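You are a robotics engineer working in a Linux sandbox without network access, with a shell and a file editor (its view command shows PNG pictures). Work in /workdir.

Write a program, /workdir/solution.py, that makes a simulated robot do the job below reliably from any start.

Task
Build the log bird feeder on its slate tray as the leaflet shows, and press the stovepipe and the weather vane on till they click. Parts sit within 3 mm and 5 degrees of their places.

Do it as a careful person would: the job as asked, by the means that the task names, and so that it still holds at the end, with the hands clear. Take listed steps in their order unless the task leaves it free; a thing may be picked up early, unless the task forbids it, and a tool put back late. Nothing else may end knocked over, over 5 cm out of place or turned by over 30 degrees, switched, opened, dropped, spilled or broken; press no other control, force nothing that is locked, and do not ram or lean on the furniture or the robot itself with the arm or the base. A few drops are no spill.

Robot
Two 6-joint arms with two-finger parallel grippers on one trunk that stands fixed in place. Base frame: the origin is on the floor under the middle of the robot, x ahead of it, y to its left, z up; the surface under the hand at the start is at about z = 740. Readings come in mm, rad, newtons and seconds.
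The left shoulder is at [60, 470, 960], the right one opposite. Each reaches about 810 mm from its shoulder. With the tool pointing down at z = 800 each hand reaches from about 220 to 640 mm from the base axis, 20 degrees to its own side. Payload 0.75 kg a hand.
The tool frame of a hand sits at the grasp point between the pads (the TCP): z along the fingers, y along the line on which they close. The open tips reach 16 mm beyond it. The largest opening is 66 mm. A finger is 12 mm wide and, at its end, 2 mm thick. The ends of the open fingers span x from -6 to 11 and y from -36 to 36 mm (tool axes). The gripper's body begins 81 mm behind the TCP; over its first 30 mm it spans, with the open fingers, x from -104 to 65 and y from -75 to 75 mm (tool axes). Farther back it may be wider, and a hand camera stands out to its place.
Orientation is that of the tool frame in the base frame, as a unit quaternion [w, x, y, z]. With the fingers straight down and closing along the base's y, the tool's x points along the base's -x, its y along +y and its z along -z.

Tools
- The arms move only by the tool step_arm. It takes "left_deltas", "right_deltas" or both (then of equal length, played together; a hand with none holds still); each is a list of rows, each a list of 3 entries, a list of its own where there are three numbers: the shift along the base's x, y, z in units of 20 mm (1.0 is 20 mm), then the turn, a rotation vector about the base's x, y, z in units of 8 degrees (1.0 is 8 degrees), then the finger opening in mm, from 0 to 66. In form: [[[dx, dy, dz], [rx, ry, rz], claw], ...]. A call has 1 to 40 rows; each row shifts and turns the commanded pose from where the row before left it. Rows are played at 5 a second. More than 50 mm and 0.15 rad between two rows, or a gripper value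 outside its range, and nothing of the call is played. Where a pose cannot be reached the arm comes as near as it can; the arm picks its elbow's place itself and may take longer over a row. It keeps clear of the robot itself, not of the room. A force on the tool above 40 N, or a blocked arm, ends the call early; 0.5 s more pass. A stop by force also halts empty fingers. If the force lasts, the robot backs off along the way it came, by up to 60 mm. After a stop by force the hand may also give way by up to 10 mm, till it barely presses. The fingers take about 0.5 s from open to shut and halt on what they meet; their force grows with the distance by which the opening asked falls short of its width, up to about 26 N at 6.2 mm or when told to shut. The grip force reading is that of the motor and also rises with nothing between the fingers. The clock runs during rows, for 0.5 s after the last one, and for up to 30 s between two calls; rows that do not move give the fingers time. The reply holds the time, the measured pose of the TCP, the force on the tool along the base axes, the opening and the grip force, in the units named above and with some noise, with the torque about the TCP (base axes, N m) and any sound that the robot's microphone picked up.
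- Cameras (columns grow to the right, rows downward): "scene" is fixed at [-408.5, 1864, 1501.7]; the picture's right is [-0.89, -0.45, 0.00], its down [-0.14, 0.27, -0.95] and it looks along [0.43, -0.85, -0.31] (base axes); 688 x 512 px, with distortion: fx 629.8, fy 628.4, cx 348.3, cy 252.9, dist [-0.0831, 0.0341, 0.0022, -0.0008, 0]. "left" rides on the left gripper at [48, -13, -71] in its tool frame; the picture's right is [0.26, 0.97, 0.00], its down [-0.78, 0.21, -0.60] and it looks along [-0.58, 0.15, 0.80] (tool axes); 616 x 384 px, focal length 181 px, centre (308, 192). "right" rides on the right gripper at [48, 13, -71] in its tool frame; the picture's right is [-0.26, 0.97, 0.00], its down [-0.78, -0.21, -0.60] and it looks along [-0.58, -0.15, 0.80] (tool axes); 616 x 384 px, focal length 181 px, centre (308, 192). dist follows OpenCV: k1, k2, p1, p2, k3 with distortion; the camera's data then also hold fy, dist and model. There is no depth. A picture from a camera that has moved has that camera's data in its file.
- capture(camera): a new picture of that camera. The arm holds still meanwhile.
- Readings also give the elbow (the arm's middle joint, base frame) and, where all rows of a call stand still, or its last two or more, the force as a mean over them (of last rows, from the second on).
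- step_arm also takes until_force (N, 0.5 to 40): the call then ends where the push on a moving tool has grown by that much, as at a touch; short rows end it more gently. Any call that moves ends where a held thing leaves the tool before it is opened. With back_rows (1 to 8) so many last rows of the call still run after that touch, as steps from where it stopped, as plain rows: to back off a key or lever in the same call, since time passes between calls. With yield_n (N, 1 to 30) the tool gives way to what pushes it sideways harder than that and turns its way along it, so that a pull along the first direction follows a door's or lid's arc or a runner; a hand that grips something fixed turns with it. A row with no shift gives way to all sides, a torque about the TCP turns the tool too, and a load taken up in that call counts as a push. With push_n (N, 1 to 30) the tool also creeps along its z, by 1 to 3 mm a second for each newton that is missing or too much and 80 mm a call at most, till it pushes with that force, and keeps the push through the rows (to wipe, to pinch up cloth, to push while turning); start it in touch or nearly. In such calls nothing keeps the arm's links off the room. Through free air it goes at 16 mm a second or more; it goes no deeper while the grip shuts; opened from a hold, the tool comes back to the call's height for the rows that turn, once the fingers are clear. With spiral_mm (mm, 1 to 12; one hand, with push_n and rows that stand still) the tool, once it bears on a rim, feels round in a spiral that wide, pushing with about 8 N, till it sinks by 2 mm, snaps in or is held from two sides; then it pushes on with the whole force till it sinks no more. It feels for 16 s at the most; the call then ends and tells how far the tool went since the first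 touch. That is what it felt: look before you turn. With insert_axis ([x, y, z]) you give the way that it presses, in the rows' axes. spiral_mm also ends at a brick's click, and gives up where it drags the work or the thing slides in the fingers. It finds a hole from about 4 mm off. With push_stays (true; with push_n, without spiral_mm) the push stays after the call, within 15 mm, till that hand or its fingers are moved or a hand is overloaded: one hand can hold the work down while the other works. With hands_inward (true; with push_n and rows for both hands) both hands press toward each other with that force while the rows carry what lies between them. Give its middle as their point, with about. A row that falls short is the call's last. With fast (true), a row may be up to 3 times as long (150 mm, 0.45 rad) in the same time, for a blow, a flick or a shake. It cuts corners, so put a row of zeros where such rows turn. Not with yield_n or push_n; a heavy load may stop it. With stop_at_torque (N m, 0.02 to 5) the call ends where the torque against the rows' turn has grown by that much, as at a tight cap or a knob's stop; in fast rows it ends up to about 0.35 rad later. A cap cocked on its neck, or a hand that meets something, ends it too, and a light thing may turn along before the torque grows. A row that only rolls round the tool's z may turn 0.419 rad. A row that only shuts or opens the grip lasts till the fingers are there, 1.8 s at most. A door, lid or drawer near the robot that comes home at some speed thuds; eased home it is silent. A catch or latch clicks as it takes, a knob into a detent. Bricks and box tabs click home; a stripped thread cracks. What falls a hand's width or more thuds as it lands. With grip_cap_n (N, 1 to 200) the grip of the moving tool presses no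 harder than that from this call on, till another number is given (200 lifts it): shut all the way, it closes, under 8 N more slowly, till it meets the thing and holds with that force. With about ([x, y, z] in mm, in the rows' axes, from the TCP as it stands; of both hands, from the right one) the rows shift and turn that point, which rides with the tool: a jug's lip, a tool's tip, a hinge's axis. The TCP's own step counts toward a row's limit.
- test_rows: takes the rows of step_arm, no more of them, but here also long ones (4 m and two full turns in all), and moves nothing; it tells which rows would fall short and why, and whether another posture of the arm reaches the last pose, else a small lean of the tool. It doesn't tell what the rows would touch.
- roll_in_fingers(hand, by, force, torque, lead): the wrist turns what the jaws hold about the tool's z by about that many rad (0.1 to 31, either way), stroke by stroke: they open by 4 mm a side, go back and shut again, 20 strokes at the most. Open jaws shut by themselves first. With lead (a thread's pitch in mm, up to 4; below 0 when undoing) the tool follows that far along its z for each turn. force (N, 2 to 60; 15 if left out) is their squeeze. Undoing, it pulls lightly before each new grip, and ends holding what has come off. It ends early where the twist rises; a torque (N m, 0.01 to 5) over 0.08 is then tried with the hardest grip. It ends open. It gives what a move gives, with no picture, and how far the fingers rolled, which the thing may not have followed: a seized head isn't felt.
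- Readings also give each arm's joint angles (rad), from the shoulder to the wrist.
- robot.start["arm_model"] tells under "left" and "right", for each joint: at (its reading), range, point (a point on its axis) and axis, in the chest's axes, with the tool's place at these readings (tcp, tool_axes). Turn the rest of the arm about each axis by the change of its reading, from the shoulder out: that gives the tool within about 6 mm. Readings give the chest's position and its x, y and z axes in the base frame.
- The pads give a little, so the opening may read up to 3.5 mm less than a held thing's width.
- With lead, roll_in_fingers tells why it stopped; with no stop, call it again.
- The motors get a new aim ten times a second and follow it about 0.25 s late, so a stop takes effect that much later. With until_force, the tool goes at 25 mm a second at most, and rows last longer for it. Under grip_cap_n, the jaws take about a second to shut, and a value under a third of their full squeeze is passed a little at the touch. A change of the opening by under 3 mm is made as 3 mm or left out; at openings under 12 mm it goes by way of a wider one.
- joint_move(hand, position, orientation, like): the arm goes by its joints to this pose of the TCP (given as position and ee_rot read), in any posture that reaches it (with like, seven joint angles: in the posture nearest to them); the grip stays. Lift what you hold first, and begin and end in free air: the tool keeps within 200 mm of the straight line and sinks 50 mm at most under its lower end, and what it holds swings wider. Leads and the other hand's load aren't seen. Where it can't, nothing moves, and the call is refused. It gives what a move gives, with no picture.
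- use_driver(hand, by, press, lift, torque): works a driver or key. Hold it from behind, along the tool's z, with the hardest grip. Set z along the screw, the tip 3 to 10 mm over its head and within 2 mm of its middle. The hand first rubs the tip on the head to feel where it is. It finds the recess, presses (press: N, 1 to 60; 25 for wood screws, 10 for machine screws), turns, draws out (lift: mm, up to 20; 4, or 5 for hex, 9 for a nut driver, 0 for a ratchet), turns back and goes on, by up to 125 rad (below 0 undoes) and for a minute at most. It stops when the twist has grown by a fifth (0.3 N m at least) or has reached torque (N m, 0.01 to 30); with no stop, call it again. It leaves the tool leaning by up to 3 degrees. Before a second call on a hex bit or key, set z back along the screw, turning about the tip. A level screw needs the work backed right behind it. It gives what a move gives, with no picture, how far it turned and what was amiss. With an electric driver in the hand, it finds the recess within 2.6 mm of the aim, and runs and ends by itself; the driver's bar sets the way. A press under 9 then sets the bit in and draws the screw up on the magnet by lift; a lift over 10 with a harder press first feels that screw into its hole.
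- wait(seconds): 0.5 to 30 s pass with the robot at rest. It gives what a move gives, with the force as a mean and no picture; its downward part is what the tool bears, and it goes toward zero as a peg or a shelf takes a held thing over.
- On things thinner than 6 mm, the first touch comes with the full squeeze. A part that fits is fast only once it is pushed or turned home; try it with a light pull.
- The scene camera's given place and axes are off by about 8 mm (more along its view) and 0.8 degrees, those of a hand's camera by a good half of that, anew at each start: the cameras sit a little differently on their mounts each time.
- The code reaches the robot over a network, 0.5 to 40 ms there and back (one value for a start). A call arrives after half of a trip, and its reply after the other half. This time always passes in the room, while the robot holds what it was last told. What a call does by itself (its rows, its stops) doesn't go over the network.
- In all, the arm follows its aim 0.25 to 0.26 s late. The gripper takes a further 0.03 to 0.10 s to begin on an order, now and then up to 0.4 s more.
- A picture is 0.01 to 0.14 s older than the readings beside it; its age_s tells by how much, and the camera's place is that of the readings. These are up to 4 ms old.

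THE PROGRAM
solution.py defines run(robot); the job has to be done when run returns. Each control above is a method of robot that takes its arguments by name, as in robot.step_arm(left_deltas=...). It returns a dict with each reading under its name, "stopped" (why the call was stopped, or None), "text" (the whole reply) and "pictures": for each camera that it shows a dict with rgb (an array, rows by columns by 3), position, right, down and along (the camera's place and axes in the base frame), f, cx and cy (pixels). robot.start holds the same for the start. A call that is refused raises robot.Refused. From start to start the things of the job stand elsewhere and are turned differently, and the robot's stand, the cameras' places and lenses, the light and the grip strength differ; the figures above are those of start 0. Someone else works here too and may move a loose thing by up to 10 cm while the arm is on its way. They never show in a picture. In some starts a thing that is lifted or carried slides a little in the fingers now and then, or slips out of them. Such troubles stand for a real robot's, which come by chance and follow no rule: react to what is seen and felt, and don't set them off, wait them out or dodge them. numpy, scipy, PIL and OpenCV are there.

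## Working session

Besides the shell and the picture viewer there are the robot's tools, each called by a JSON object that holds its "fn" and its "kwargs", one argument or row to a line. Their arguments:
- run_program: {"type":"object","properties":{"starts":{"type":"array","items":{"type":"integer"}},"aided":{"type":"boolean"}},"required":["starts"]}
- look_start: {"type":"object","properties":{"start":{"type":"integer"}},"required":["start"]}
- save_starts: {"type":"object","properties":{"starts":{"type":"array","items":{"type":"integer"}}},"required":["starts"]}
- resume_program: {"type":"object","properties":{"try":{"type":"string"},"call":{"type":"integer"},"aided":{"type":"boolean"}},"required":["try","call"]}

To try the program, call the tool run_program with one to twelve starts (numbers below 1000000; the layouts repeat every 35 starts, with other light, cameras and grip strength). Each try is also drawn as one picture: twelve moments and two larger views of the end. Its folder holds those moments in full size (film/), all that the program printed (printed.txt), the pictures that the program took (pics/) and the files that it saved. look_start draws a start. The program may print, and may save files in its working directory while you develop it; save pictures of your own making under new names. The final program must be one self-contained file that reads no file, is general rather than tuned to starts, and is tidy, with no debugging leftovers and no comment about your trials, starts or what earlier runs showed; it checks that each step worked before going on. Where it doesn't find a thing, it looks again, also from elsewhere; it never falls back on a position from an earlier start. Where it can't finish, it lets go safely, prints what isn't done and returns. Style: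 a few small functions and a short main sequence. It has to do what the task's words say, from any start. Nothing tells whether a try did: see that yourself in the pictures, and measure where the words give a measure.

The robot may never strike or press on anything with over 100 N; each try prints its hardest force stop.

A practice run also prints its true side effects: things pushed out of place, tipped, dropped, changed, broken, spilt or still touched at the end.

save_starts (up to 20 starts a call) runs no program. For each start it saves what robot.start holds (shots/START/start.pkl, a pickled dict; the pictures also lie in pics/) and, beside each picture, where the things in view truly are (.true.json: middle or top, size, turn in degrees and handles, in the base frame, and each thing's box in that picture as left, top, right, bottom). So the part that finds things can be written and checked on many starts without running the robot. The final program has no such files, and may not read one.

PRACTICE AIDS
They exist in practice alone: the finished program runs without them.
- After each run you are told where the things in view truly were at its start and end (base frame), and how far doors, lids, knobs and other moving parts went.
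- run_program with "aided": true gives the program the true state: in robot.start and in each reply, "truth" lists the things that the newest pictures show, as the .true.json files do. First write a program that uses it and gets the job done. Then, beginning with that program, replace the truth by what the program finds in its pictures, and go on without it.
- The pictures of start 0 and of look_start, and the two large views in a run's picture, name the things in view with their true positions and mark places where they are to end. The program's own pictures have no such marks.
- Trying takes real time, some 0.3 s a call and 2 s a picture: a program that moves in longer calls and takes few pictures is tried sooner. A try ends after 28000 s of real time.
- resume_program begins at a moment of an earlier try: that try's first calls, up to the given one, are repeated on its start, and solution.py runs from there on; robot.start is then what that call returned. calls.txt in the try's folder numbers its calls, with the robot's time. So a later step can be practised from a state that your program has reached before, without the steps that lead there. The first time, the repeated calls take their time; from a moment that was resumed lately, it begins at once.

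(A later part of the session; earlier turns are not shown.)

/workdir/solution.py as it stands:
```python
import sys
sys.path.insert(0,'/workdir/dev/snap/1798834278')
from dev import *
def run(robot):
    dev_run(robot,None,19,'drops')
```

```bash
cd /workdir/dev/src; cat 45_site.py 50_plan.py
```

```text
# ---------------------------------------------------------------- keeping track of the table

class Site:
    """What is known of the table: the tray with what is built on it, and the things that lie around."""

    def __init__(self, arms, tray):
        self.arms, self.built, self.loose = arms, [Thing('tray', tray)], []
        self.lost, self.doubted, self.attempt = [], [], 0

    @property
    def tray(self):
        return self.built[0]

    def besides(self, *things):
        return [thing for thing in self.built + self.loose if thing not in things]

    def feeder(self, tray):
        """The tray and what is built on it, as they stand when the tray has this frame."""
        return [thing.at(tray @ inv(self.tray.frame) @ thing.frame) for thing in self.built]

    def sight(self, view, point, others, expected=None, otherwise=None):
        """The tray's frame as a camera sees it around a point on it, if it does; the map follows it."""
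        tray = level(self.tray.frame if expected is None else expected)
        motion, found = align(view, self.feeder(tray), [*self.loose, *others], tray @ pose(point),
                              (3, 3, 0.25, 0.25, 0.25, 0.7), (12, 8, 4, 2, 2))
        dbg('    sight %.2f' % found, diff(motion @ tray @ pose(point), tray @ pose(point)))
        show('sight %.2f' % found, view, self.feeder(motion @ tray), [*self.loose, *others])
        if found < 0.35:
            return otherwise
        tray = motion @ tray
        if abs(misfit(level(tray), self.tray.frame)).max() > 1.5:
            self.built = self.feeder(level(tray))
        return tray

    def refind_tray(self):
        """Look for the tray from above, with a free hand."""
        for arm, roll in product(self.arms, (0, 70, -70)):
            view = None if arm.load else self.look_at(arm, self.tray.heart, [(330, roll)])
            seen = view and spot_tray(view, [self.tray.frame])
            if seen is not None and self.sight(view, np.zeros(3), [], seen) is not None:
                return
        raise Failure('the tray is no longer seen')

    def missing(self):
        return KIT - Counter(thing.name for thing in self.built + self.loose)

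    def go(self, arm, goal, **options):
        """Swing one arm to a pose, with the other one out of its way."""
        relief = Relief(self.besides())
        for other in self.arms:
            if other is not arm:
                other.park(relief)
        arm.swing(goal, relief, **options)

    def lose(self, thing):
        dbg('    lost', thing.name, thing.heart)
        self.loose = [other for other in self.loose if other is not thing]
        self.lost.append(thing)
        self.doubted.append(thing.heart)

    def refresh(self, view, *skipped):
        """Follow up the loose things that a picture should show and does not."""
        for thing in [thing for thing in self.loose if thing not in skipped and thing.name != 'leaflet']:
            if norm(thing.heart - view.camera[:3, 3]) < 330:
                suits, share = agreement(view, thing, self.besides(thing))
                if share > 0.7 and suits < 0.3:
                    dbg('    refresh', thing.name, thing.heart, suits, share)
                    self.refind(view, thing)

    def refind(self, view, thing):
        """Look for a loose thing around its last place; gives it as found, or None."""
        for quality, seen in find([view], thing.name, self.besides(thing), centre=thing.heart, reach=130, tumbled=True):
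            dbg('    refound', thing.name, seen.heart, quality)
            if quality > 0.5:
                self.loose[self.loose.index(thing)] = seen
                return seen
        return self.lose(thing)

    def look_at(self, arm, point, stances):
        """A picture of a point from the first stance that the hand can take, or None."""
        relief, (points, margins) = Relief(self.besides()), hand_points(66)
        for goal in (arm.viewpoint(point, *stance) for stance in stances):
            if goal is not None and relief.dip(goal, points, margins + 2) < 0:
                self.go(arm, goal, opening=66)
                return arm.look()
        return None

    def views(self, targets, distance):
        """Pictures of points on the table, each given with a roll of the hand and taken by the nearer arm."""
        views = [self.look_at(arm, np.array([x, y, TABLE]), [(distance, roll * SIGN[arm.side])])
                 for arm in sorted(self.arms, key=lambda arm: arm.parked) for (x, y), roll in targets if y * SIGN[arm.side] >= 0]
        return [view for view in views if view is not None]

    def rounds(self):
        """Sets of pictures, each with the quality that a find must have: first where things were lost, then everywhere."""
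        for thing, (distance, roll) in product(self.lost, ((250, 0), (330, 80))):
            yield self.views([(thing.heart[:2], roll)], distance), 0.5
        middle = self.tray.frame[1, 3]
        spots = [(300, 370, 0), (310, 130, 0), (480, 400, -40), (650, 390, 0), (620, 150, 0), (510, 250, 60)]
        for distance, twist, needed in ((270, 0, 0.47), (310, 70, 0.42), (230, -70, 0.3)):
            targets = [((x, middle + sign * y), roll + twist) for sign in (1, -1) for x, y, roll in spots]
            yield self.views(targets + [((310, middle), twist - 40), ((650, middle), twist + 40)], distance), needed

    def search(self, names, tumbled=True):
        """Look round till all things of these kinds are known, or all views are tried."""
        rounds = self.rounds()
        while any(name in names for name in self.missing()):
            views, needed = next(rounds, (None, None))
            if views is None:
                break
            for view in views:
                self.refresh(view)
            for name, count in self.missing().items():
                fits = [(quality * 0.8 ** sum(norm(seen.heart - point) < 25 for point in self.doubted), seen)
                        for quality, seen in find(views, name, self.besides(), count + 1, tumbled=tumbled)]
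                dbg('   search', name, len(views), [(round(quality, 2), seen.heart[:2].round().tolist()) for quality, seen in fits])
                self.loose += [seen for quality, seen in sorted(fits, key=merit, reverse=True)[:count] if quality > needed]
        self.lost = []
# ---------------------------------------------------------------- choosing grasps and routes

WIDTH = {'perch': 12, 'long log': 23.6, 'short log': 23.6, 'red gable': 11.8, 'green gable': 11.8, 'roof': 24, 'pipe': 18,
         'vane': 16}
PITCHES = 0, 12, -12, 22, -22, 30, -30, 37, -37, 43, -43, 49, -49
SLANTS = [side * pitch for pitch in (36, 42, 52, 60, 70, 85, 100, 115, 130, 138) for side in (1, -1)]
HOVER, HANDOVER, EMPTY = 22, 4.0, 5


def opening_for(name):
    return round(WIDTH[name] + 12)


def pinch(point, yaw, roll, pitch, beyond):
    """The tool pose that pinches a point of a part, with the fingertips somewhat beyond it."""
    rotation = spin(Z, yaw) @ spin(X, roll) @ spin(Y, pitch) @ DOWNWARD
    return pose(point - rotation @ (TIPS - beyond * Z), rotation)


def roomy(points):
    """Whether points in the tool's frame keep their distance from the camera and the gripper's body."""
    return norm(points - (48, 0, -71), axis=1).min() > 38 and points[:, 2].min() > -66


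def socket_grasps(name):
    """Pinches of the pipe's or the vane's socket, each with its cost."""
    for yaw, skew, roll, pitch in product((0, 180), (0, 16, -16, 30, -30, 40, -40), (0, 20, -20, 35, -35), SLANTS):
        cost = abs(skew) / 20 + abs(roll) / 5 + (abs(pitch) - 35) / 15 + 6 * (abs(pitch) < 50)
        yield pinch((0, 0, 11), yaw + skew + 90 * (name == 'vane'), roll, pitch, 5.5 - abs(skew) / 16), cost
    for yaw, skew, pitch in product((0, 180) * (name == 'vane'), (0, 16, -16), PITCHES):
        yield pinch((0, 0, 10.5), yaw + skew, 0, pitch, 5), abs(skew) / 40 + (pitch / 45) ** 2


def beam_grasps(name):
    """Pinches across a long part, each with its cost; the last ones serve to set a fallen part upright."""
    height, beyond = {'perch': (-2, 2), 'roof': (-10, 3)}.get(name, (42, 10) if 'gable' in name else (-3, 4))
    spans, skews, rolls = (0, 10, -10), (0,) if name == 'roof' else (0, 15, -15), (0, 10, -10)
    if 'log' in name or name == 'perch':
        spans, skews = spans + (20, -20, 50, -50), skews + (28, -28)
        rolls = (0, 12, -12, 24, -24) + (36, -36) * (name == 'perch')
    for span, yaw, skew, roll, pitch in product(spans, (0, 180), skews, rolls, PITCHES):
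        cost = abs(span) / 12 + abs(skew) / 5 + abs(roll) / 6 + (pitch / 45) ** 2
        if cost < 9.5 or 'log' not in name:
            yield pinch((span, 0, height + abs(roll) / 10), yaw + skew, roll, pitch, beyond), cost
    for yaw, pitch in product((0, 180), (0, 12, -12, 22, -22, 37, -37, 43, -43, 49, -49, 55, -55)):
        for span, roll, beyond in product((0, 12, -12, 50, -50) * ('log' in name), (0, 45, -45, 90, -90), (4, -1)):
            yield pinch((span, 0, 0), yaw, roll, pitch, beyond), 5.7 - abs(pitch) / 200 + abs(span) / 25 - beyond / 5
        for slant in (pitch, pitch + 95, pitch - 95) * ('gable' in name):
            yield pinch((0, 0, 26), yaw + 90, 0, slant, 4), 4.5 + abs(slant) / 200


@cache
def grasps(name):
    """The tool poses in a part's frame that hold it, and how much each is to be avoided."""
    options = [(tool, cost) for tool, cost in (socket_grasps if name in ('pipe', 'vane') else beam_grasps)(name)
               if roomy(moved(inv(tool), SHAPES[name].filling))]
    return tuple(np.array(column) for column in zip(*sorted(options, key=itemgetter(1))))


def pressings(name):
    """The tool poses in a part's frame in which the fingertips bear on it from above, on either side of its axis."""
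    height, yaws = (40, range(0, 360, 20)) if name == 'pipe' else (17.7, (0, 180))
    return np.array([pinch((0, 0, height), yaw, 0, pitch, 0) @ pose((4 * np.sign(pitch), 0, 0))
                     for pitch, yaw in product(PITCHES, yaws)])


def likenesses(name, place):
    """The poses in which a part looks the same as in its place."""
    yaws = range(0, 360, 15) if name == 'pipe' else (0, 180) if name in REVERSIBLE else (0,)
    rolls = (0, 12, -12, 24, -24, 36, -36) if name == 'perch' else (0,)
    return np.array([place @ pose(rotation=spin(Z, yaw) @ spin(X, roll)) for yaw, roll in product(yaws, rolls)])


def standoff(tools):
    """Where the hand stops for a last look before it takes a part."""
    return raised(tools @ pose((0, 0, -45)), 15)


def effort(arm, relief, opening, tools, approaches, allowed=2.0):
    """How awkward it is to bring the hand to each pose from its approach; infinite where it cannot be done."""
    cost = np.where(tools[..., 2, 2] < -0.3, 3 * np.maximum(arm.strain(tools), arm.strain(approaches)), np.inf)
    possible, (points, margins) = np.isfinite(cost), hand_points(opening)
    tight, wide = (relief.dip(tools[possible], points, margins + more).clip(0) for more in (0, 1))
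    tight = np.maximum(tight, relief.dip(approaches[possible], points, margins))
    cost[possible] += np.where(tight > allowed, np.inf, 0.15 * tight + 0.05 * wide.clip(0, 25))
    return cost


class Route:
    """The ways of getting a kind of part into its place, at once or by way of free spots on the table."""

    def __init__(self, site, name, place, slide, relief):
        self.site, self.name, self.slide, self.relief = site, name, slide, relief
        self.places = likenesses(name, place)
        self.allowed = 16 if 'log' in name and slide > 40 else 2
        self.grasps, self.costs = grasps(name)
        self.rests = [resting(name, way) for way in RESTS[name] + [spin(Y, 90), spin(Y, -90)] * ('log' in name)]

    def placing(self, arm, held, leeway=0):
        """The effort of placing, for each likeness of the place and each of these grasps."""
        tools = self.site.tray.frame @ self.places[:, None] @ held
        return effort(arm, self.relief, opening_for(self.name), tools, raised(tools, self.slide + HOVER), self.allowed + leeway)

    def taking(self, arm, relief, frames, held, allowed=2):
        tools = frames[..., None, :, :] @ held
        return effort(arm, relief, opening_for(self.name), tools, standoff(tools), allowed)

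    @cached_property
    def finish(self):
        """For each arm and grasp, the cost of placing with it; crooked grasps will not do."""
        result, square = {}, self.costs < 4
        for arm in self.site.arms:
            result[arm] = np.full(len(self.costs), np.inf)
            result[arm][square] = self.placing(arm, self.grasps[square]).min(axis=0) + self.costs[square]
        return result

    @cached_property
    def spots(self):
        """Free places on the table where the part could be set down."""
        random, middle = np.random.default_rng([len(self.site.built), self.site.attempt]), self.site.tray.frame[1, 3]
        draws = random.uniform((270, middle - 400, 0, 1 - len(self.rests)), (650, middle + 400, 360, len(self.rests)), (8000, 4))
        spots = np.array([pose((x, y, 0), spin(Z, yaw)) @ self.rests[max(int(way), 0)] for x, y, yaw, way in draws])
        return spots[self.relief.free(spots, self.name)][:600]

    @cached_property
    def onward(self):
        """For each spot, the cost of getting the part from there into its place."""
        tables, cost = {}, np.full(len(self.spots), np.inf)
        handy = np.hstack([np.flatnonzero((rest @ self.grasps)[:, 2, 2] < -0.5)[:60] for rest in self.rests])
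        for arm, finish in self.finish.items():
            chosen = np.union1d(np.argsort(finish + self.costs)[:24], handy)
            tables[arm] = chosen, self.taking(arm, self.relief, self.spots, self.grasps[chosen])
        for _ in range(3):
            for arm, (chosen, table) in tables.items():
                rest = np.minimum(self.finish[arm][chosen], (table + cost[:, None]).min(axis=0) + HANDOVER)
                cost = np.minimum(cost, (table + self.costs[chosen] + rest).min(axis=1))
        return cost

    def staging(self, arm, held, allowed=2):
        """The cost of going on by way of each spot, for each of these grasps; a part that stands tall may fall."""
        tallness = (self.spots[:, 2, 3] - self.rests[0][2, 3]).clip(0) / 8
        return self.taking(arm, self.relief, self.spots, held, allowed) + (self.onward.clip(0, 100) + tallness)[:, None] + HANDOVER

    def start(self, parts, direct=True, ignored=()):
        """The best first move with one of the parts, as (part, arm, grasp), or None."""
        picks = {}
        for part in parts:
            relief = Relief(self.site.besides(part, *ignored))
            picks.update({(part, arm): self.taking(arm, relief, part.frame, self.grasps) + self.costs for arm in self.site.arms})
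        totals = {key: costs + (self.finish[key[1]] if direct else np.inf) for key, costs in picks.items()}
        if min(total.min() for total in totals.values()) > HANDOVER + 3:
            for key in sorted(picks, key=lambda key: picks[key].min())[:4]:
                chosen = np.argsort(picks[key])[:40]
                staged = picks[key][chosen] + self.staging(key[1], self.grasps[chosen]).min(axis=0)
                totals[key][chosen] = np.minimum(totals[key][chosen], staged)
        best = min(totals, key=lambda key: totals[key].min())
        dbg('  start', self.name, best[0].heart, best[1].side, 'cost %.1f' % totals[best].min(), 'grasp %.1f' % self.costs[totals[best].argmin()], 'direct' if np.isclose(totals[best].min(), (picks[best] + self.finish[best[1]])[totals[best].argmin()]) else 'staged')
        return (*best, self.grasps[totals[best].argmin()]) if totals[best].min() < 100 else None

    def place(self, arm):
        """The pose on the tray in which the held part can go into its place, or None."""
        costs = self.placing(arm, inv(arm.load.frame)[None], leeway=3)[:, 0]
        askew = self.name in PINNED and abs(arm.load.frame[1, 1]) < 0.85
        return None if askew or np.isinf(costs.min()) else self.places[costs.argmin()]

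    def spot(self, arm, apart):
        """The best spot to set the held part down on, perhaps well apart from the other things, or None."""
        hearts = np.array([thing.heart for thing in self.site.besides()])
        crowding = 0.2 * apart * (160 - norm(self.spots[:, None, :2, 3] - hearts[:, :2], axis=2).min(axis=1)).clip(0)
        for allowed in (2, 12, 60):
            costs = self.staging(arm, inv(arm.load.frame)[None], allowed)[:, 0] + crowding
            if costs.min() < (100 if allowed == 2 else np.inf):
                return self.spots[costs.argmin()]
        return None


def route_for(site, name, *gone):
    """The route of a part: to the next place if its kind is due, else to the last place of its kind."""
    steps = list(leaflet_steps())[len(site.built) - 1:]
    index = 0 if steps[0][0] == name else max(index for index, step in enumerate(steps) if step[0] == name)
    coming = [Thing(kind, site.tray.frame @ place) for kind, place, _ in steps[:index]]
    return Route(site, *steps[index], Relief(site.besides(*gone) + coming))


def misplaced(site, part):
    """Whether a loose part lies on the tray, or where the growing feeder will make it hard to take."""
    if part.name == 'leaflet' or norm((part.heart - site.tray.heart)[:2]) > 260:
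        return False
    steps = list(leaflet_steps())
    last = max(index for index, step in enumerate(steps) if step[0] == part.name)
    feeder = [Thing(kind, site.tray.frame @ place) for kind, place, _ in steps[:last]]
    fixed, (held, costs) = [thing for thing in site.besides() if thing.name in ('tray', 'leaflet')], grasps(part.name)
    tools = part.frame @ held
    now, later = (min((effort(arm, relief, opening_for(part.name), tools, standoff(tools)) + costs).min() for arm in site.arms)
                  for relief in (Relief(fixed + site.built), Relief(fixed + feeder)))
    return site.tray.holds(part.heart, 8) or later >= max(now + 3, 9)


def hindrances(site, parts):
    """The loose things that are in the way of the hand that would take one of the parts, the worst first."""
    others = [thing for thing in site.loose if thing.name != 'leaflet' and thing not in parts]
    if not (move := route_for(site, parts[0].name).start(parts, ignored=others)):
        return []
    tool = move[0].frame @ move[2]
    tools, (points, margins) = np.array([tool, standoff(tool)]), hand_points(opening_for(parts[0].name))
    return sorted(others, key=lambda other: -Relief([other]).dip(tools, points, margins).max())[:3]


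def tow(site, log):
    """How to steer a log nearer by one of its notches, as (arm, tool pose in its frame, shift), or None."""
    relief, options = Relief(site.besides(log)), []
    leans = np.array([pinch((0, 0, 0), *angles, 0) for angles in product(range(0, 360, 10), range(-45, 46, 10), PITCHES)])
    for arm, end in product(site.arms, (1, -1)):
        ahead = end * spin(Z, heading(log.frame)) @ X
        notch = log.heart + (log.shape.high[0] - 22) * ahead + 9 * Z
        tools = shifted(leans, notch)
        costs = effort(arm, relief, 0, tools, standoff(tools)) + 3 * leans[:, 2, 2]
        tools, costs = tools[np.argsort(costs)[:40]], np.sort(costs)[:40]
        for swerve, length in product((0, 18, -18, 35, -35), (40, 70, 100)):
            shift = length * spin(Z, swerve) @ ahead
            before, after = norm(np.array([notch, notch + shift]) - shoulder(arm.side), axis=1)
            trailing = pose(notch + shift, spin(Z, swerve * length / 150)) @ pose(-notch) @ log.frame
            if after < before - 10 and relief.free(between(log.frame, trailing, 35), log.name).all():
                way = np.array([shifted(tools, share * shift) for share in (0.25, 0.5, 0.75, 1)])
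                totals = costs + effort(arm, relief, 0, way, raised(way, 50)).max(axis=0) + after / 10
                options.append((totals.min(), arm, inv(log.frame) @ tools[totals.argmin()], shift))
    best = min(options, key=merit, default=(np.inf,))
    return best[1:] if np.isfinite(best[0]) else None
```

```bash
cd /workdir/dev/src; cat 60_handle.py 70_main.py
```

```text
# ---------------------------------------------------------------- taking and setting down

def squarings(held):
    """The poses in the hand that the flat pads can turn a part to: a flat face, or else a round side, against them."""
    x, y, z = held[:3, :3].T
    faces = unit(np.array([x, y, z, y + z, y - z]))
    for normal in [*faces, *-faces, *(unit(Y - axis[1] * axis) for axis in (x, z) if abs(axis[1]) < 0.62)]:
        if normal[1] > 0.78:
            squared = pose(rotation=turn(unit(np.cross(normal, Y)) * np.arccos(min(normal[1], 1)))) @ held
            yield shifted(squared, -Y * squared[1, 3])


def locate_load(site, arm, view, guesses=()):
    """Measure how the part sits in the fingers; tells whether it was seen there."""
    loads = [arm.load.at(arm.tool @ frame) for frame in [*guesses, arm.load.frame]]
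    if arm.load.name == 'perch':
        found, seen = snap(view, doubles(loads[0]), site.besides(), (3, 1, 1, 0.1, 1.5, 1), (8, 4, 2, 2), loads[0].frame)
    else:
        found, seen = snap(view, loads, site.besides(), (3, 2, 3, 4, 6, 4), (12, 8, 4, 2, 2), arm.tool)
    dbg('    load', found, misfit(inv(arm.tool) @ seen.frame @ inv(arm.load.frame), np.eye(4)))
    show('load %.2f' % found, view, [seen], site.besides())
    if arm.gap < EMPTY:
        raise Setback(f'the {seen.name} has slipped out')
    arm.load = seen.at(inv(arm.tool) @ (seen if found > 0.4 else loads[0]).frame)
    return found > 0.4


def approach(site, part, arm, grasp, opening):
    """Have a close look at a part and bring the fingers to it; gives the part as seen."""
    site.go(arm, standoff(part.frame @ grasp), opening=opening)
    view = arm.look()
    site.refresh(view, part)
    found, seen = snap_loose(view, part, site.besides(part), (20, 12, 8, 4, 2, 2), True)
    quality = found * agreement(view, seen, site.besides(part))[0]
    dbg('    look %.2f' % quality, misfit(seen.frame, part.frame))
    show('pick %.2f' % quality, view, [seen], site.besides(part))
    if quality < (0.6 if 'log' in part.name else 0.42) or taken(seen.heart, site.besides(part), 0):
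        site.refind(view, part)
        raise Setback(f'the {part.name} is not where it was')
    lowest, tool = moved(seen.frame, seen.shape.corners)[:, 2].min(), seen.frame @ grasp
    known = site.loose[site.loose.index(part)] = seen.at(raised(seen.frame, (TABLE - lowest) * (lowest < TABLE + 6)))
    if abs(misfit(seen.frame, part.frame)).max() > 12 or np.isinf(arm.strain(known.frame @ grasp)):
        raise Setback(f'the {part.name} has moved')
    arm.glide(tool @ pose((0, 0, -25)), tool, step=8, rests=2)
    return known, seen


def take(site, part, arm, grasp):
    """Pinch a part and lift it."""
    width = 60 if 'gable' in part.name and abs(grasp[0, 1]) > 0.7 else WIDTH[part.name]
    known, seen = approach(site, part, arm, grasp, min(round(width + 12), 66))
    tool = seen.frame @ grasp
    arm.settle(tool, (1.5, 1.5, 1.5))
    arm.grip(0, grip_cap_n=200)
    dbg('    gap', arm.gap, misfit(arm.tool, tool))
    if not -4 < arm.gap - width < 8:
        raise Setback(f'the fingers missed the {part.name}')
    site.loose.remove(known)
    arm.load = seen.at(inv(arm.tool) @ seen.frame)
    arm.glide(raised(arm.tool, 40), step=10, rests=2)
    if not locate_load(site, arm, arm.look(), squarings(arm.load.frame)) and part.name != 'perch':
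        arm.glide(tool, step=6, rests=2)
        site.lost.append(let_go(arm))
        raise Setback(f'the {part.name} was taken badly')


def drag(site, log, arm, stance, shift):
    """Press the shut fingertips into a log's notch and draw it along the table."""
    known, seen = approach(site, log, arm, stance, 0)
    tool = raised(seen.frame @ stance, -6)
    site.loose.remove(known)
    site.lost.append(seen.at(shifted(seen.frame, shift / 2)))
    arm.glide(tool, shifted(tool, shift), step=4, rests=2)
    dbg('    dragged', shift, diff(arm.tool, shifted(tool, shift)))
    arm.glide(raised(arm.tool, 50), step=8)


def fetch(site, name):
    """Take a part of a kind; but first deal with a part that is misplaced or out of reach, or that lies in the way."""
    parts = [thing for thing in site.loose if thing.name == name]
    for thing in (thing for thing in site.loose if misplaced(site, thing)):
        if move := route_for(site, thing.name, thing).start([thing], direct=thing.name == name):
            return take(site, *move)
        if 'log' in thing.name and not site.tray.holds(thing.heart, 8) and (pull := tow(site, thing)):
            return drag(site, thing, *pull)
    if move := route_for(site, name).start(parts):
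        return take(site, *move)
    for thing in hindrances(site, parts):
        if move := route_for(site, thing.name).start([thing], direct=False):
            return take(site, *move)
    for log in parts * ('log' in name):
        if pull := tow(site, log):
            return drag(site, log, *pull)
    site.lose(parts[0])
    raise Setback(f'no {name} can be reached')


def let_go(arm):
    """Open the fingers and draw the hand up; gives the part as it was left."""
    part, arm.load = arm.held, None
    arm.grip(min(round(arm.gap + 13), 66))
    arm.glide(raised(arm.tool, 20), raised(arm.tool @ pose((0, 0, -20)), 35), step=8, rests=2)
    return part


def set_down(site, arm, spot):
    """Put the held part on a free spot of the table, or as near over it as the hand gets."""
    site.go(arm, arm.bringing(raised(spot, 40)))
    locate_load(site, arm, arm.look())
    tool = arm.bringing(spot)
    tool = raised(tool, max(Relief(site.besides()).dip(tool, *hand_points(opening_for(arm.load.name))) - 2, -1))
    arm.glide(raised(tool, 15), tool, step=5, rests=2)
    arm.settle(tool, (9, 9, 2))
    part = let_go(arm)
    site.loose.append(part.at(shifted(spot, (part.frame - spot)[:3, 3] * (1, 1, 0))))


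# ---------------------------------------------------------------- building

def survey(site, arm, place, tray=None):
    """Measure the load and the tray in one picture; gives the tray's frame, which stays as given if it is hidden."""
    view = arm.look()
    if not locate_load(site, arm, view):
        raise Setback(f'the {arm.load.name} is not seen in the hand')
    if (tray := site.sight(view, place[:3, 3], [arm.held], tray, tray)) is None:
        site.refind_tray()
        raise Setback('the tray was not in its place')
    return tray


def thread(site, arm, tray, rim):
    """Circle with the held part on the pins' tips, wider and wider, till it sinks onto them; gives the tray's frame."""
    centre = np.array([0, 0, -8.0])
    arm.glide(arm.bringing(tray @ raised(rim, -7)), step=3)
    for count in range(24):
        if count % 6 == 0:
            tray = survey(site, arm, rim, tray)
        error = (arm.held.frame - tray @ rim)[:3, 3]
        dbg('      thread', count, centre, error)
        if error[2] < -4.5:
            return survey(site, arm, rim, tray) if count % 6 else tray
        centre[:2] = (centre - (0.3 if count % 6 else 0.7) * error)[:2].clip(-6, 6)
        leads = [centre + (2 + count / 5) * spin(Z, 130 * count + angle) @ X for angle in (0, 45, 90)]
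        arm.follow([arm.joints(arm.bringing(shifted(tray @ rim, lead))) for lead in leads])
    raise Setback(f'the {arm.load.name} did not go on')


def lower(arm, seat):
    """Take the held part down its pins."""
    while (height := arm.held.frame[2, 3] - seat[2, 3]) > 2.5:
        arm.glide(arm.bringing(raised(seat, max(height - 25, -3))), step=5)
        dbg('      lower', diff(arm.held.frame, seat))
        if arm.held.frame[2, 3] - seat[2, 3] > height - 1:
            break


def insert(site, arm, route, place):
    """Bring the held part over its place and down into it."""
    aside = 120 * SIGN[arm.side] * (route.name == 'roof')
    site.go(arm, arm.bringing(site.tray.frame @ shifted(place, (0, aside, route.slide + HOVER))))
    tray = survey(site, arm, place)
    if route.name == 'perch':
        tool = arm.bringing(tray @ shifted(place, (-3.5, 0, 8)))
        arm.glide(raised(tool, 8), tool, step=4, rests=2)
        return arm.settle(tool, (1.2, 1.2, 3))
    rim = raised(place, route.slide)
    if aside:
        site.go(arm, arm.bringing(tray @ raised(rim, HOVER)))
    arm.glide(arm.bringing(tray @ raised(rim, 7)), step=5, rests=2)
    tray = survey(site, arm, place, tray)
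    tray = thread(site, arm, tray, rim)
    dbg('    threaded', misfit(arm.held.frame, tray @ rim))
    ends = np.array([(-35, 0, 0), (35, 0, 0)]) * (route.name in PINNED)
    error = moved(arm.held.frame, ends) - moved(tray @ rim, ends)
    if norm(error[:, :2], axis=1).max() > 5 or error[:, 2].max() > -1:
        raise Setback(f'the {route.name} is not on its pins')
    points, margins = hand_points(opening_for(route.name))
    drop = np.clip(route.relief.dip(arm.bringing(site.tray.frame @ place), points, margins), 0, route.allowed + 3)
    lower(arm, tray @ raised(place, drop))


def view_aslant(site, arm, part, place, swerve):
    """A slanting picture of a part that should be in its place and the tray's frame in it, or None for both."""
    site.loose.append(part)
    stances = product((200, 240, 300), (0,), (35, 20), np.multiply((1, 0.5), swerve * SIGN[arm.side]))
    view = site.look_at(arm, moved(site.tray.frame, place[:3, 3]), stances)
    site.loose.remove(part)
    return view, view and site.sight(view, place[:3, 3], [part])


def measure(view, part, seat, others):
    """A part as a picture shows it at or near its seat, as (quality, thing)."""
    return fit(view, [part.at(seat), part], others, (1.5, 1.5, 3, 2, 3, 3), (12, 8, 4, 2, 2), seat)


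def inspect(site, arm, part, place):
    """Check, if need be from two sides, that a part sits in its place, and count it as built."""
    best = 0.0, part
    for swerve in (0, 35):
        view, tray = view_aslant(site, arm, part, place, swerve)
        if tray is None:
            site.refind_tray()
            continue
        quality, seen = measure(view, part, tray @ place, site.feeder(tray) + site.loose)
        dbg('    inspect', quality, misfit(seen.frame, tray @ place))
        show('inspect %.2f' % quality, view, [seen], site.feeder(tray) + site.loose)
        if quality > 0.25 and np.all(abs(misfit(seen.frame, tray @ place)) < (4, 4, 4.5, 5, 4, 5)):
            return site.built.append(part.at(site.tray.frame @ place))
        best = max(best, (quality, seen), key=merit)
    (site.loose if best[0] > 0.25 else site.lost).append(best[1])
    raise Setback(f'the {part.name} does not sit in its place')


def stance_costs(site, part, tools):
    """For each arm, the effort of bringing its fingertips down to each of these poses at a part."""
    relief = Relief(site.besides(part))
    return np.array([effort(arm, relief, opening_for(part.name), tools, raised(tools, 35)) + tools[:, 2, 2] for arm in site.arms])


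def perch_heights(view, seat):
    """How far above its seat the bright top of the perch is seen against the slate, towards either end."""
    heights, skyward = np.arange(-6, 16, 0.25), unit(np.cross(X, moved(inv(seat), view.camera[:3, 3])))
    result = []
    for end in (-1, 1):
        points = np.arange(22, 43, 2)[:, None, None] * end * X + heights[:, None] * Z + 6 * np.sign(skyward[2]) * skyward
        profile = np.median(view.colours(view.pixels(moved(seat, points)))[..., 0], axis=0)
        edge = 6 + np.argmax(profile[:-12] - profile[12:])
        result.append(heights[edge] if profile[edge - 6] > 1.35 * profile[edge + 6] else np.nan)
    return np.array(result)


def nudge(site, part, place, end):
    """Push an end of the perch off the cradle's wall with the shut fingertips, so that it drops in."""
    stances = np.array([pinch((82 * end, place[1, 3], 30.5), yaw, roll, pitch, 0)
                        for yaw, roll, pitch in product((0, 180), (0, 15, -15, 30, -30), PITCHES[:9])])
    costs = stance_costs(site, part, site.tray.frame @ stances) + [[0.3 * arm.parked] for arm in site.arms]
    if np.isfinite(costs.min()):
        side, index = np.unravel_index(costs.argmin(), costs.shape)
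        arm, stance = site.arms[side], stances[index]
        site.go(arm, site.tray.frame @ raised(stance, 30), opening=24)
        tray = site.sight(arm.look(), stance[:3, 3], [part], otherwise=site.tray.frame)
        arm.glide(tray @ stance, step=6, rests=2, opening=0)
        arm.settle(tray @ stance, (4, 2, 1.5))
        arm.glide(tray @ shifted(stance, -22 * end * X), step=3, rests=2)
        dbg('    nudged', end, arm.side, diff(arm.tool, tray @ shifted(stance, -22 * end * X)))
        arm.glide(tray @ shifted(stance, (-16 * end, 0, 12)), tray @ shifted(stance, (-16 * end, 0, 45)), step=8)


def seat_perch(site, part, place):
    """Work the perch, dropped with its near end on the wall, into both cradles, and count it as built."""
    place, end = pose(place[:3, 3]), -1
    for swerve in (-35, -50):
        with suppress(Setback):
            nudge(site, part, place, end)
        part = part.at(site.tray.frame @ place)
        view, tray = view_aslant(site, site.arms[int(place[1, 3] < 0)], part, place, swerve)
        heights = np.full(2, np.nan) if tray is None else perch_heights(view, tray @ place)
        dbg('    perch', heights)
        show('perch', view, [part.at(site.tray.frame @ place if tray is None else tray @ place)], site.besides())
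        if -1.5 < heights.min() and heights.max() < 4 and np.ptp(heights) < 2.5:
            return site.built.append(part.at(site.tray.frame @ place))
        end = np.sign(heights[1] - heights[0]) if np.ptp(heights) > 1.5 else -end
    site.loose.append(part)
    raise Setback('the perch does not lie in its cradles')


def straighten(arm, tool):
    """Turn the vane on its pin by pinching the fish between the flat pads."""
    arm.glide(raised(tool, 15), step=5, rests=2)
    arm.settle(raised(tool, 15), (0.8, 0.8, 3))
    arm.grip(0, grip_cap_n=200)
    arm.grip(20)


def press(site, arm, part, stance):
    """Press the pipe or the vane straight down with the fingertips, harder and harder, till it clicks."""
    place, tray = inv(site.tray.frame) @ part.frame, site.tray.frame
    site.go(arm, raised(part.frame @ stance, 35), opening=20)
    for height in (16, 6):
        view = arm.look()
        tray = site.sight(view, place[:3, 3], [], tray, tray)
        if part.name == 'vane':
            quality, seen = measure(view, part.at(tray @ place), tray @ place, site.feeder(tray)[:-1])
            dbg('    vane', quality, misfit(seen.frame, tray @ place))
            show('vane %.2f' % quality, view, [seen], site.feeder(tray)[:-1])
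            if quality < 0.4 or abs(misfit(seen.frame, tray @ place)[5]) > 2:
                straighten(arm, tray @ place @ stance)
        arm.glide(raised(tray @ place @ stance, height), step=5, rests=2)
    tool, lead = tray @ place @ stance, np.zeros(2)
    arm.grip(9)
    arm.settle(raised(tool, 4), (1, 1, 4))
    for force in (1.5, 3, *range(5, 30, 3)):
        error = (tool - arm.tool)[:3, 3]
        lead += 0.5 * (error[:2] - error[:2].clip(-0.8, 0.8))
        arm.push(shifted(tool, (*lead, -error[2])), force)
        dbg('    push', force, diff(arm.tool, tool), np.array(arm.reply[arm.side + '_mean force']), arm.gap)
        if arm.clicked:
            break


def press_home(site, place):
    """Press the part that was built in last till it clicks, from another side each time."""
    tried = np.zeros((len(site.arms), len(stances := pressings(site.built[-1].name))))
    for _ in range(5):
        if any(arm.clicked for arm in site.arms):
            return
        part = site.built[-1]
        costs = stance_costs(site, part, part.frame @ stances)
        if np.isinf(costs.min()):
            break
        side, stance = np.unravel_index((costs + tried).argmin(), costs.shape)
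        arm, tried[side] = site.arms[side], tried[side] + 0.5 * (stances[:, :3, 2] @ stances[stance, :3, 2] > 0.95)
        dbg('  press', arm.side, costs[side, stance], stances[stance, :3, 2])
        with suppress(Setback):
            press(site, arm, part, stances[stance])
        with suppress(Setback):
            arm.glide(raised(arm.tool, 3), rests=2)
            arm.glide(raised(arm.tool, 40), step=6, opening=16)
        if not arm.clicked:
            inspect(site, arm, site.built.pop(), place)
    if not any(arm.clicked for arm in site.arms):
        raise Failure(f'the {site.built[-1].name} did not click')


def build_in(site, arm, route, place):
    """Put the held part in its place, let go of it and make sure that it sits there."""
    for hand in site.arms:
        hand.clicked = False
    insert(site, arm, route, place)
    part = let_go(arm)
    if part.name in ('pipe', 'vane'):
        site.built.append(part.at(site.tray.frame @ place))
        press_home(site, place)
    elif part.name == 'perch':
        seat_perch(site, part, place)
    else:
        inspect(site, arm, part, place)


def recover(site):
    """After a setback, get the hands free and empty."""
    for arm in (arm for arm in site.arms if not arm.parked):
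        if arm.load and arm.gap < EMPTY:
            site.lost.append(arm.held)
            arm.load = None
        if not arm.load:
            arm.grip(max(arm.opening, min(arm.gap + 12, 66), 30))
        arm.glide(raised(arm.tool @ pose((0, 0, -10 * (not arm.load))), 25), step=8)


def install(site, name):
    """Fetch a part and build it in, by way of the table where one grasp will not do."""
    insertions = 0
    for site.attempt in range(40):
        try:
            arm = next((arm for arm in site.arms if arm.load), None)
            if arm is None:
                site.search({thing.name for thing in site.lost} | ({name} - {thing.name for thing in site.loose}))
                if not any(thing.name == name for thing in site.loose):
                    raise Failure(f'no {name} was found')
                insertions = 0
                fetch(site, name)
                continue
            route = route_for(site, arm.load.name)
            if route.name == name and insertions < 2 and (place := route.place(arm)) is not None:
                insertions += 1
                return build_in(site, arm, route, place)
            if (spot := route.spot(arm, apart=route.name != name)) is None:
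                raise Failure(f'there is nowhere to put the {route.name}')
            dbg('  stage', spot[:3, 3], heading(spot))
            set_down(site, arm, spot)
        except Setback as setback:
            dbg('  SETBACK', setback)
            recover(site)
    raise Failure(f'the {name} would not go into its place')
# ---------------------------------------------------------------- the job

def get_ready(robot):
    """Calibrate the arms, and find the tray and the parts."""
    arms = [Arm(robot, side) for side in SIGN]
    site = Site(arms, calibrate(arms))
    site.search(KIT, tumbled=False)
    return site


def withdraw(site):
    """Put down whatever is still held, and take both hands away from the work."""
    for arm in site.arms:
        with suppress(Setback, Failure):
            if arm.load and (spot := route_for(site, arm.load.name).spot(arm, apart=True)) is not None:
                set_down(site, arm, spot)
        with suppress(Setback, Failure):
            if arm.load:
                let_go(arm)
            arm.park(Relief(site.besides()))


def run(robot):
    site, remaining = None, [name for name, _, _ in leaflet_steps()]
    try:
        site = get_ready(robot)
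        while remaining:
            install(site, remaining[0])
            remaining.pop(0)
    except (Failure, Setback, robot.Refused) as reason:
        print(f'Stopped, because {reason}. Not done: {", ".join(remaining)}.')
    if site:
        withdraw(site)
```

```bash
cd /workdir/dev; cat build.py dev.py hooks.py g.sh; cat ed.py
```

```text
"""python dev/build.py final | dev [state] [upto]"""
import sys,glob,re
if sys.argv[1]=='final':
    parts=[open(f).read().strip('\n') for f in sorted(glob.glob('/workdir/dev/src/*.py'))]
    s='\n\n\n'.join(parts)+'\n'
    s=''.join(l for l in s.splitlines(True) if not re.match(r'\s*(dbg|show)\(',l))
    assert 'dbg' not in s and 'show(' not in s
    compile(s,'solution.py','exec')
    open('/workdir/solution.py','w').write(s);print(len(s.splitlines()),'lines; longest',max(map(len,s.splitlines())))
else:
    import shutil,os,time
    snap='/workdir/dev/snap/%d'%time.time();os.makedirs(snap)
    shutil.copytree('/workdir/dev/src',snap+'/src');open(snap+'/dev.py','w').write(open('/workdir/dev/dev.py').read().replace('/workdir/dev/src',snap+'/src'))
    shutil.copy('/workdir/dev/hooks.py',snap)
    state=sys.argv[2] if len(sys.argv)>2 and sys.argv[2]!='-' else None
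    upto=int(sys.argv[3]) if len(sys.argv)>3 else 19
    open('/workdir/solution.py','w').write(f"import sys\nsys.path.insert(0,{snap!r})\nfrom dev import *\ndef run(robot):\n    dev_run(robot,{state!r},{upto},{sys.argv[4] if len(sys.argv)>4 else None!r})\n")
import pickle,sys,glob,time,builtins,os
for _f in sorted(glob.glob('/workdir/dev/src/*.py')): exec(compile(open(_f).read(),_f,'exec'))
np.set_printoptions(precision=2,suppress=True,linewidth=220)
LOG=[]
COUNT=[0];SHOWN=[0]
def _s(x):
    if isinstance(x,np.ndarray): return '['+' '.join('%.1f'%v for v in x.ravel())+']'
    if isinstance(x,(float,np.floating)): return '%.2f'%x
    if isinstance(x,(list,tuple)): return '('+' '.join(map(_s,x))+')'
    return str(x)
def dbg(*a):
    with open('dbg.txt','a') as f: builtins.print(*map(_s,a),file=f)
def show(text,view,things,others=()):
    if not os.path.exists('dbg.txt') or os.getcwd()=='/workdir': return
    os.makedirs('shown',exist_ok=True);SHOWN[0]+=1;tag=f'{COUNT[0]:04d}_{text.split()[0]}'
    cv2.imwrite(f'shown/{tag}.jpg',draw(view,things,others,s=1.25,roi=(48,0,568,330),text=f'{COUNT[0]} {things[-1].name if things else ""} {text}'))
    pickle.dump(dict(pic=view.picture_file,camera=view.camera,white=view.white,hand=view.hand_args,things=[(t.name,t.frame) for t in things],others=[(t.name,t.frame) for t in others]),open(f'shown/{tag}.pkl','wb'))
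class Counting:
    def __init__(s,robot): s.r=robot;s.start=robot.start;s.Refused=robot.Refused
    def __getattr__(s,k):
        f=getattr(s.r,k)
        def g(**kw):
            COUNT[0]+=1;r=f(**kw)
            odd=[f'{k}={v}' for k,v in r.items() if not k.startswith(('left_','right_','chest','stops so far','stopped in')) and k not in('time','text','pictures','truth','taken') and 'joints allow' not in k and v is not None]
            if odd: dbg('      [%d]'%COUNT[0],' '.join(odd)[:300])
            if k=='capture':
                p=r['pictures'][kw['camera']];os.makedirs('raw',exist_ok=True);s.last=os.path.abspath(f'raw/{COUNT[0]:04d}.pkl');pickle.dump(p,open(s.last,'wb'))
            return r
        return g
_look=Arm.look
def _look2(self):
    v=_look(self);v.picture_file=self.robot.last;v.hand_args=(self.gap,self.mount)
    pickle.dump(dict(pic=v.picture_file,camera=v.camera,white=v.white,hand=v.hand_args,side=self.side,read=self.read,things=[],others=[]),open(v.picture_file[:-4]+'v.pkl','wb'));return v
Arm.look=_look2
def load_shown(path):
    D=pickle.load(open(path,'rb'));gap,mount=D['hand']
    v=View(pickle.load(open(D['pic'],'rb')),D['camera'],D['white'],[(Shape(finger_solids(gap,0,1)+finger_solids(gap,1,5)),inv(mount))])
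    return v,[Thing(*t) for t in D['things']],[Thing(*t) for t in D['others']]
def save_state(site,k):
    T=lambda L:[(t.name,t.frame) for t in L]
    pickle.dump(dict(call=COUNT[0],k=k,arms=[{a:b for a,b in vars(A).items() if a not in('robot','reply','load','load_','picture')}|{'load_':A.load and (A.load.name,A.load.frame)} for A in site.arms],site={a:T(b) if a in('built','loose','lost') else b for a,b in vars(site).items() if a!='arms'}),open(f'state{k:02d}.pkl','wb'))
def load_state(robot,path):
    D=pickle.load(open(path,'rb'));COUNT[0]=D['call'];arms=[]
    for d in D['arms']:
        A=Arm.__new__(Arm);vars(A).update(d);A.robot=robot;A.clicked=False;A.knocks=0;A.load=Thing(*d['load_']) if d.get('load_') else None;arms.append(A)
    site=Site(arms,np.eye(4))
    for a,b in D['site'].items(): setattr(site,a,[Thing(*t) for t in b] if a in('built','loose','lost') else b)
    return site,D['k']
def dev_run(robot,state=None,upto=19,hook=None):
    robot=Counting(robot);t0=time.time();c0=time.process_time()
    site,k0=load_state(robot,state) if state else (get_ready(robot),0)
    try:
        if hook:
            save_state(site,k0);exec(open(os.path.dirname(__file__)+'/hooks.py').read(),globals());globals()[hook](site)
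        for k,step in list(enumerate(leaflet_steps()))[k0:upto]:
            save_state(site,k);dbg('STEP',k,step[0],'call',COUNT[0],'t',round(time.time()-t0),'cpu',round(time.process_time()-c0))
            install(site,step[0])
        save_state(site,upto);dbg('END call',COUNT[0],'t',round(time.time()-t0),'cpu',round(time.process_time()-c0))
    except (Failure,Setback,robot.Refused) as e: dbg('FAILURE',e);print('FAILURE',e)
    if upto==19 and len(site.built)==20:
        for A in site.arms:
            v=site.look_at(A,moved(site.tray.frame,np.array([0,0,160.])),product((220,260,300),(0,),(35,20),(0,20,-20)))
            if v is not None and (tray:=site.sight(v,(0,0,160),[])) is not None:
                F=site.feeder(tray)
                for j in (-3,-2,-1):
                    O=[t for t in F if t is not F[j]];q,seen=measure(v,F[j],F[j].frame,O);dbg('  final',seen.name,q,misfit(seen.frame,F[j].frame))
                show('final',v,[seen],O)
    withdraw(site)
def draw(view,things,others=(),s=2,roi=(108,0,508,260),gain=1.5,text=''):
    im=cv2.resize(np.clip(view.rgb[...,::-1]*gain,0,255).astype(np.uint8),None,fx=s,fy=s,interpolation=cv2.INTER_CUBIC)
    if things:
      points,normals,inner,outer,weight,*_=visible_edges(view,things,others,3.0)
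      px=view.pixels(points)
      if len(px):
        off,st=edge_strengths(view,px,normals,inner,outer,2)
        good=((st>0.12)&(abs(off)<1.2)).any(1)
        for p,g in zip(px,good): cv2.circle(im,tuple(((p+.5)*s*16-8).astype(int)),14,(0,255,0) if g else (255,0,255),-1,cv2.LINE_AA,4)
    im=np.ascontiguousarray(im[int(roi[1]*s):int(roi[3]*s),int(roi[0]*s):int(roi[2]*s)][::-1,::-1]);cv2.putText(im,text,(5,18),0,.55,(0,255,255),1,cv2.LINE_AA);return im
def sheet(ims,cols,path='/tmp/a.png'):
    ims=list(ims)
    while len(ims)%cols: ims.append(ims[0]*0)
    cv2.imwrite(path,np.vstack([np.hstack(ims[i:i+cols]) for i in range(0,len(ims),cols)]))
def white_of(p):
    v=View(p,camera_pose(p),None);px=np.stack(np.meshgrid(np.arange(0,616,3),np.arange(0,135,3)),-1)
    P=v.on_level(px,740);m=(P[...,0]>290)&(P[...,0]<600)&(abs(P[...,1])<450)
    c=v.colours(px)[m];ch=np.log(c[:,0]+4)-np.log(c[:,2]+4)
    k=(abs(ch-0.28)<0.2)&(c[:,1]>np.percentile(c[:,1],40))
    return np.median(c[k],0)
def diff(a,b):
    "a relative to b, world axes"
    return np.r_[a[:3,3]-b[:3,3],np.degrees(turn_vector(a[:3,:3]@b[:3,:3].T))]
def rel(a,b):
    d=inv(b)@a;return np.r_[d[:3,3],np.degrees(turn_vector(d[:3,:3]))]
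def truth_things(T):
    return [(t['name'].replace('birch ',''),pose(t['centre'][:2]+[746 if 'perch' in t['name'] else 752],spin(Z,t['yaw']))) for t in T if 'roof' not in t['name']]
def all_truth(s):
    import json;T={}
    for f in glob.glob(f'/workdir/shots/{s%35}/pics/*.true.json'):
        for t in json.load(open(f))['things']: T[t['name'],tuple(t['centre'])]=t
    return truth_things(T.values())
def load_views(run,survey=True):
    D=pickle.load(open(f'/workdir/runs/{run}/log.pkl','rb'));V=[]
    for l in D['log']:
        if survey is not None and bool(l.get('survey'))!=survey: continue
        off,mount,white=D['arms'][l['side']]
        fingers=Shape(finger_solids(l['gap'],0,1)+finger_solids(l['gap'],1,5))
        V.append(View(l['pic'],forward(l['side'],l['read']+off)@mount,white,[(fingers,inv(mount))]))
    return V,D['tray']
def survey_views(run):
    "the 14 survey views of a full run, and the tray"
    if os.path.exists(f'/workdir/runs/{run}/log.pkl'): return load_views(run)
    D=pickle.load(open(f'/workdir/runs/{run}/state00.pkl','rb'))
    fs=[f for f in sorted(glob.glob(f'/workdir/runs/{run}/raw/*v.pkl')) if int(f[-9:-5])<=D['call']]
    V=[load_shown(f)[0] for f in fs];return [v for v,f in zip(V,fs) if int(f[-9:-5])>35],D['site']['built'][0][1]
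_play=Arm.play
TRACE=[]
def _play2(self,*a,**k):
    try: _play(self,*a,**k)
    finally:
        r=self.reply;TRACE.append(dict(call=COUNT[0],side=self.side,aim=self.aim.copy(),read=self.read.copy(),wrench=np.r_[r[self.side+'_force'],r[self.side+'_ft_torque']],gap=self.gap))
        if len(TRACE)%5==0: pickle.dump(TRACE,open('trace.pkl','wb'))
Arm.play=_play2
def far(site):
    "tow the farthest log till it can be taken, then take it and set it down"
    R=lambda t:min(norm((t.heart-shoulder(s))[:2]) for s in SIGN)
    for n in range(6):
        try:
            site.search({t.name for t in site.lost})
            log=max((t for t in site.loose if 'log' in t.name),key=R)
            move=route_for(site,log.name,log).start([log],direct=False)
            dbg('FAR',log.name,log.heart,heading(log.frame),R(log),bool(move))
            if n and move: break
            pull=tow(site,log)
            if not pull: dbg('no tow');break
            drag(site,log,*pull)
        except Setback as s:
            dbg('SETBACK',s);recover(site)
def drops(site,p=0.45,most=7):
    "let held parts fall on their way"
    rng=np.random.default_rng(int(abs(site.tray.frame[0,3])*1000));glide=Arm.glide;left=[most];last=[None]
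    def g(self,*goals,step=12,**o):
        key=(len(site.built),self.load and self.load.name)
        if self.load and step==30 and left[0] and key!=last[0]:
            last[0]=key
            if rng.random()<p*DROPW.get(self.load.name,1):
                left[0]-=1;glide(self,*goals[:rng.integers(1,len(goals)+1)],step=30,rests=0);dbg('  DROP',self.load.name,self.held.heart)
                try: self.grip(66)
                finally: self.grip(0)
                raise Setback('injected drop')
        glide(self,*goals,step=step,**o)
    Arm.glide=g
DROPW={'long log':.5,'short log':.5}
#!/bin/bash
# g.sh run [from-pattern] [n]: condensed log
grep "STEP\|SETBACK\|DROP\|stage \|FAIL\|END\|lost\|refound\|final\|stopped\|dragged\|  start\|look \|inspect\|perch \[\|search" /workdir/runs/$1/dbg.txt | awk -v p="${2:-STEP 0}" '$0~p{f=1} f' | cut -c1-150 | head -${3:-70}
import os
os.chdir('/workdir/dev/src')
def sub(f,a,b,n=1):
    s=open(f).read(); assert a in s,(f,a); open(f,'w').write(s.replace(a,b) if n==0 else s.replace(a,b,n))
def cut(f,a,b,new):
    s=open(f).read(); i=s.index(a); j=s.index(b,i) if b else len(s); open(f,'w').write(s[:i]+new+s[j:])
```

```bash
cd /workdir; python dev/build.py final
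```

```text
1732 lines; longest 147
```

{"fn": "run_program", "kwargs": {
  "starts": [12,14]
}}

```text
start 12: the program ran to its end; ended at 1648 s after 822 calls; force stops 0; side effects: none; picture: runs/036_start12/film.png
truly, at the start (base frame, mm): birch perch middle [300.0, -16.0, 746.0], turned -106.0 degrees; birch perch middle [363.0, -3.0, 746.0], turned 100.0 degrees; long log middle [326.0, 370.0, 752.0], turned -99.0 degrees; long log middle [379.0, 414.0, 752.0], turned -93.0 degrees; short log middle [327.0, 169.0, 752.0], turned -95.0 degrees; short log middle [382.0, 211.0, 752.0], turned -102.0 degrees; long log middle [427.0, 376.0, 752.0], turned -88.0 degrees; long log middle [479.0, 344.0, 752.0], turned -91.0 degrees; short log middle [434.0, 205.0, 752.0], turned -89.0 degrees; short log middle [524.0, 165.0, 752.0], turned 144.0 degrees; long log middle [534.0, 366.0, 752.0], turned -88.0 degrees; long log middle [720.0, 285.0, 752.0], turned 154.0 degrees; short log middle [559.0, 244.0, 752.0], turned -178.0 degrees; short log middle [640.0, 396.0, 752.0], turned -117.0 degrees; red gable middle [529.0, -193.0, 789.0], turned -89.0 degrees; green gable middle [572.0, -260.0, 789.0], turned -88.0 degrees
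truly, at the end (base frame, mm): birch perch middle [504.0, -90.0, 776.0], turned 180.0 degrees; birch perch middle [505.0, 95.0, 776.0], turned 180.0 degrees; long log middle [326.0, 370.0, 752.0], turned -99.0 degrees; long log middle [541.0, 3.0, 766.0], turned -90.0 degrees; short log middle [505.0, -42.0, 797.0], turned 180.0 degrees; short log middle [505.0, -42.0, 821.0], turned 180.0 degrees; long log middle [540.0, 3.0, 790.0], turned -90.0 degrees; long log middle [469.0, 3.0, 766.0], turned -90.0 degrees; short log middle [505.0, -43.0, 845.0], turned 0.0 degrees; short log middle [524.0, 165.0, 752.0], turned 144.0 degrees; long log middle [534.0, 366.0, 752.0], turned -88.0 degrees; long log middle [720.0, 285.0, 752.0], turned 154.0 degrees; short log middle [603.0, -383.0, 752.0], turned 77.0 degrees; short log middle [640.0, 396.0, 752.0], turned -117.0 degrees; red gable middle [529.0, -193.0, 789.0], turned -89.0 degrees; green gable middle [572.0, -260.0, 789.0], turned -88.0 degrees
Stopped, because the short log would not go into its place. Not done: short log, short log, long log, long log, short log, short log, long log, long log, short log, short log, green gable, red gable, roof, pipe, vane.

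start 14: the program ran to its end; ended at 1253 s after 582 calls; force stops 2, the hardest at 55 N; side effects: none; picture: runs/036_start14/film.png
truly, at the start (base frame, mm): birch perch middle [260.0, -176.0, 746.0], turned -57.0 degrees; birch perch middle [263.0, -40.0, 746.0], turned -109.0 degrees; long log middle [274.0, 268.0, 752.0], turned -88.0 degrees; long log middle [419.0, 414.0, 752.0], turned -129.0 degrees; short log middle [251.0, 126.0, 752.0], turned -98.0 degrees; short log middle [314.0, 121.0, 752.0], turned -76.0 degrees; long log middle [376.0, 270.0, 752.0], turned -72.0 degrees; long log middle [474.0, 266.0, 752.0], turned -89.0 degrees; short log middle [386.0, 98.0, 752.0], turned -89.0 degrees; short log middle [435.0, 83.0, 752.0], turned -86.0 degrees; long log middle [575.0, 202.0, 752.0], turned 85.0 degrees; long log middle [680.0, 306.0, 752.0], turned 99.0 degrees; short log middle [504.0, 82.0, 752.0], turned -98.0 degrees; short log middle [580.0, -68.0, 752.0], turned 113.0 degrees; red gable middle [481.0, -354.0, 789.0], turned -84.0 degrees; green gable middle [573.0, -301.0, 789.0], turned -118.0 degrees
truly, at the end (base frame, mm): birch perch middle [455.0, -7.0, 776.0], turned 179.0 degrees; birch perch middle [452.0, -192.0, 776.0], turned 180.0 degrees; long log middle [418.0, -98.0, 789.0], turned 89.0 degrees; long log middle [419.0, -99.0, 766.0], turned 88.0 degrees; short log middle [454.0, -144.0, 801.0], turned 180.0 degrees; short log middle [454.0, -144.0, 778.0], turned 180.0 degrees; long log middle [490.0, -100.0, 766.0], turned 89.0 degrees; long log middle [489.0, -100.0, 789.0], turned 89.0 degrees; short log middle [455.0, -55.0, 778.0], turned 179.0 degrees; short log middle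 [455.0, -53.0, 801.0], turned -1.0 degrees; long log middle [489.0, -99.0, 813.0], turned 90.0 degrees; long log middle [418.0, -98.0, 813.0], turned 89.0 degrees; short log middle [454.0, -144.0, 825.0], turned 180.0 degrees; short log middle [372.0, 56.0, 752.0], turned 43.0 degrees; red gable middle [419.0, -99.0, 875.0], turned -90.0 degrees; green gable middle [489.0, -99.0, 875.0], turned -90.0 degrees
```

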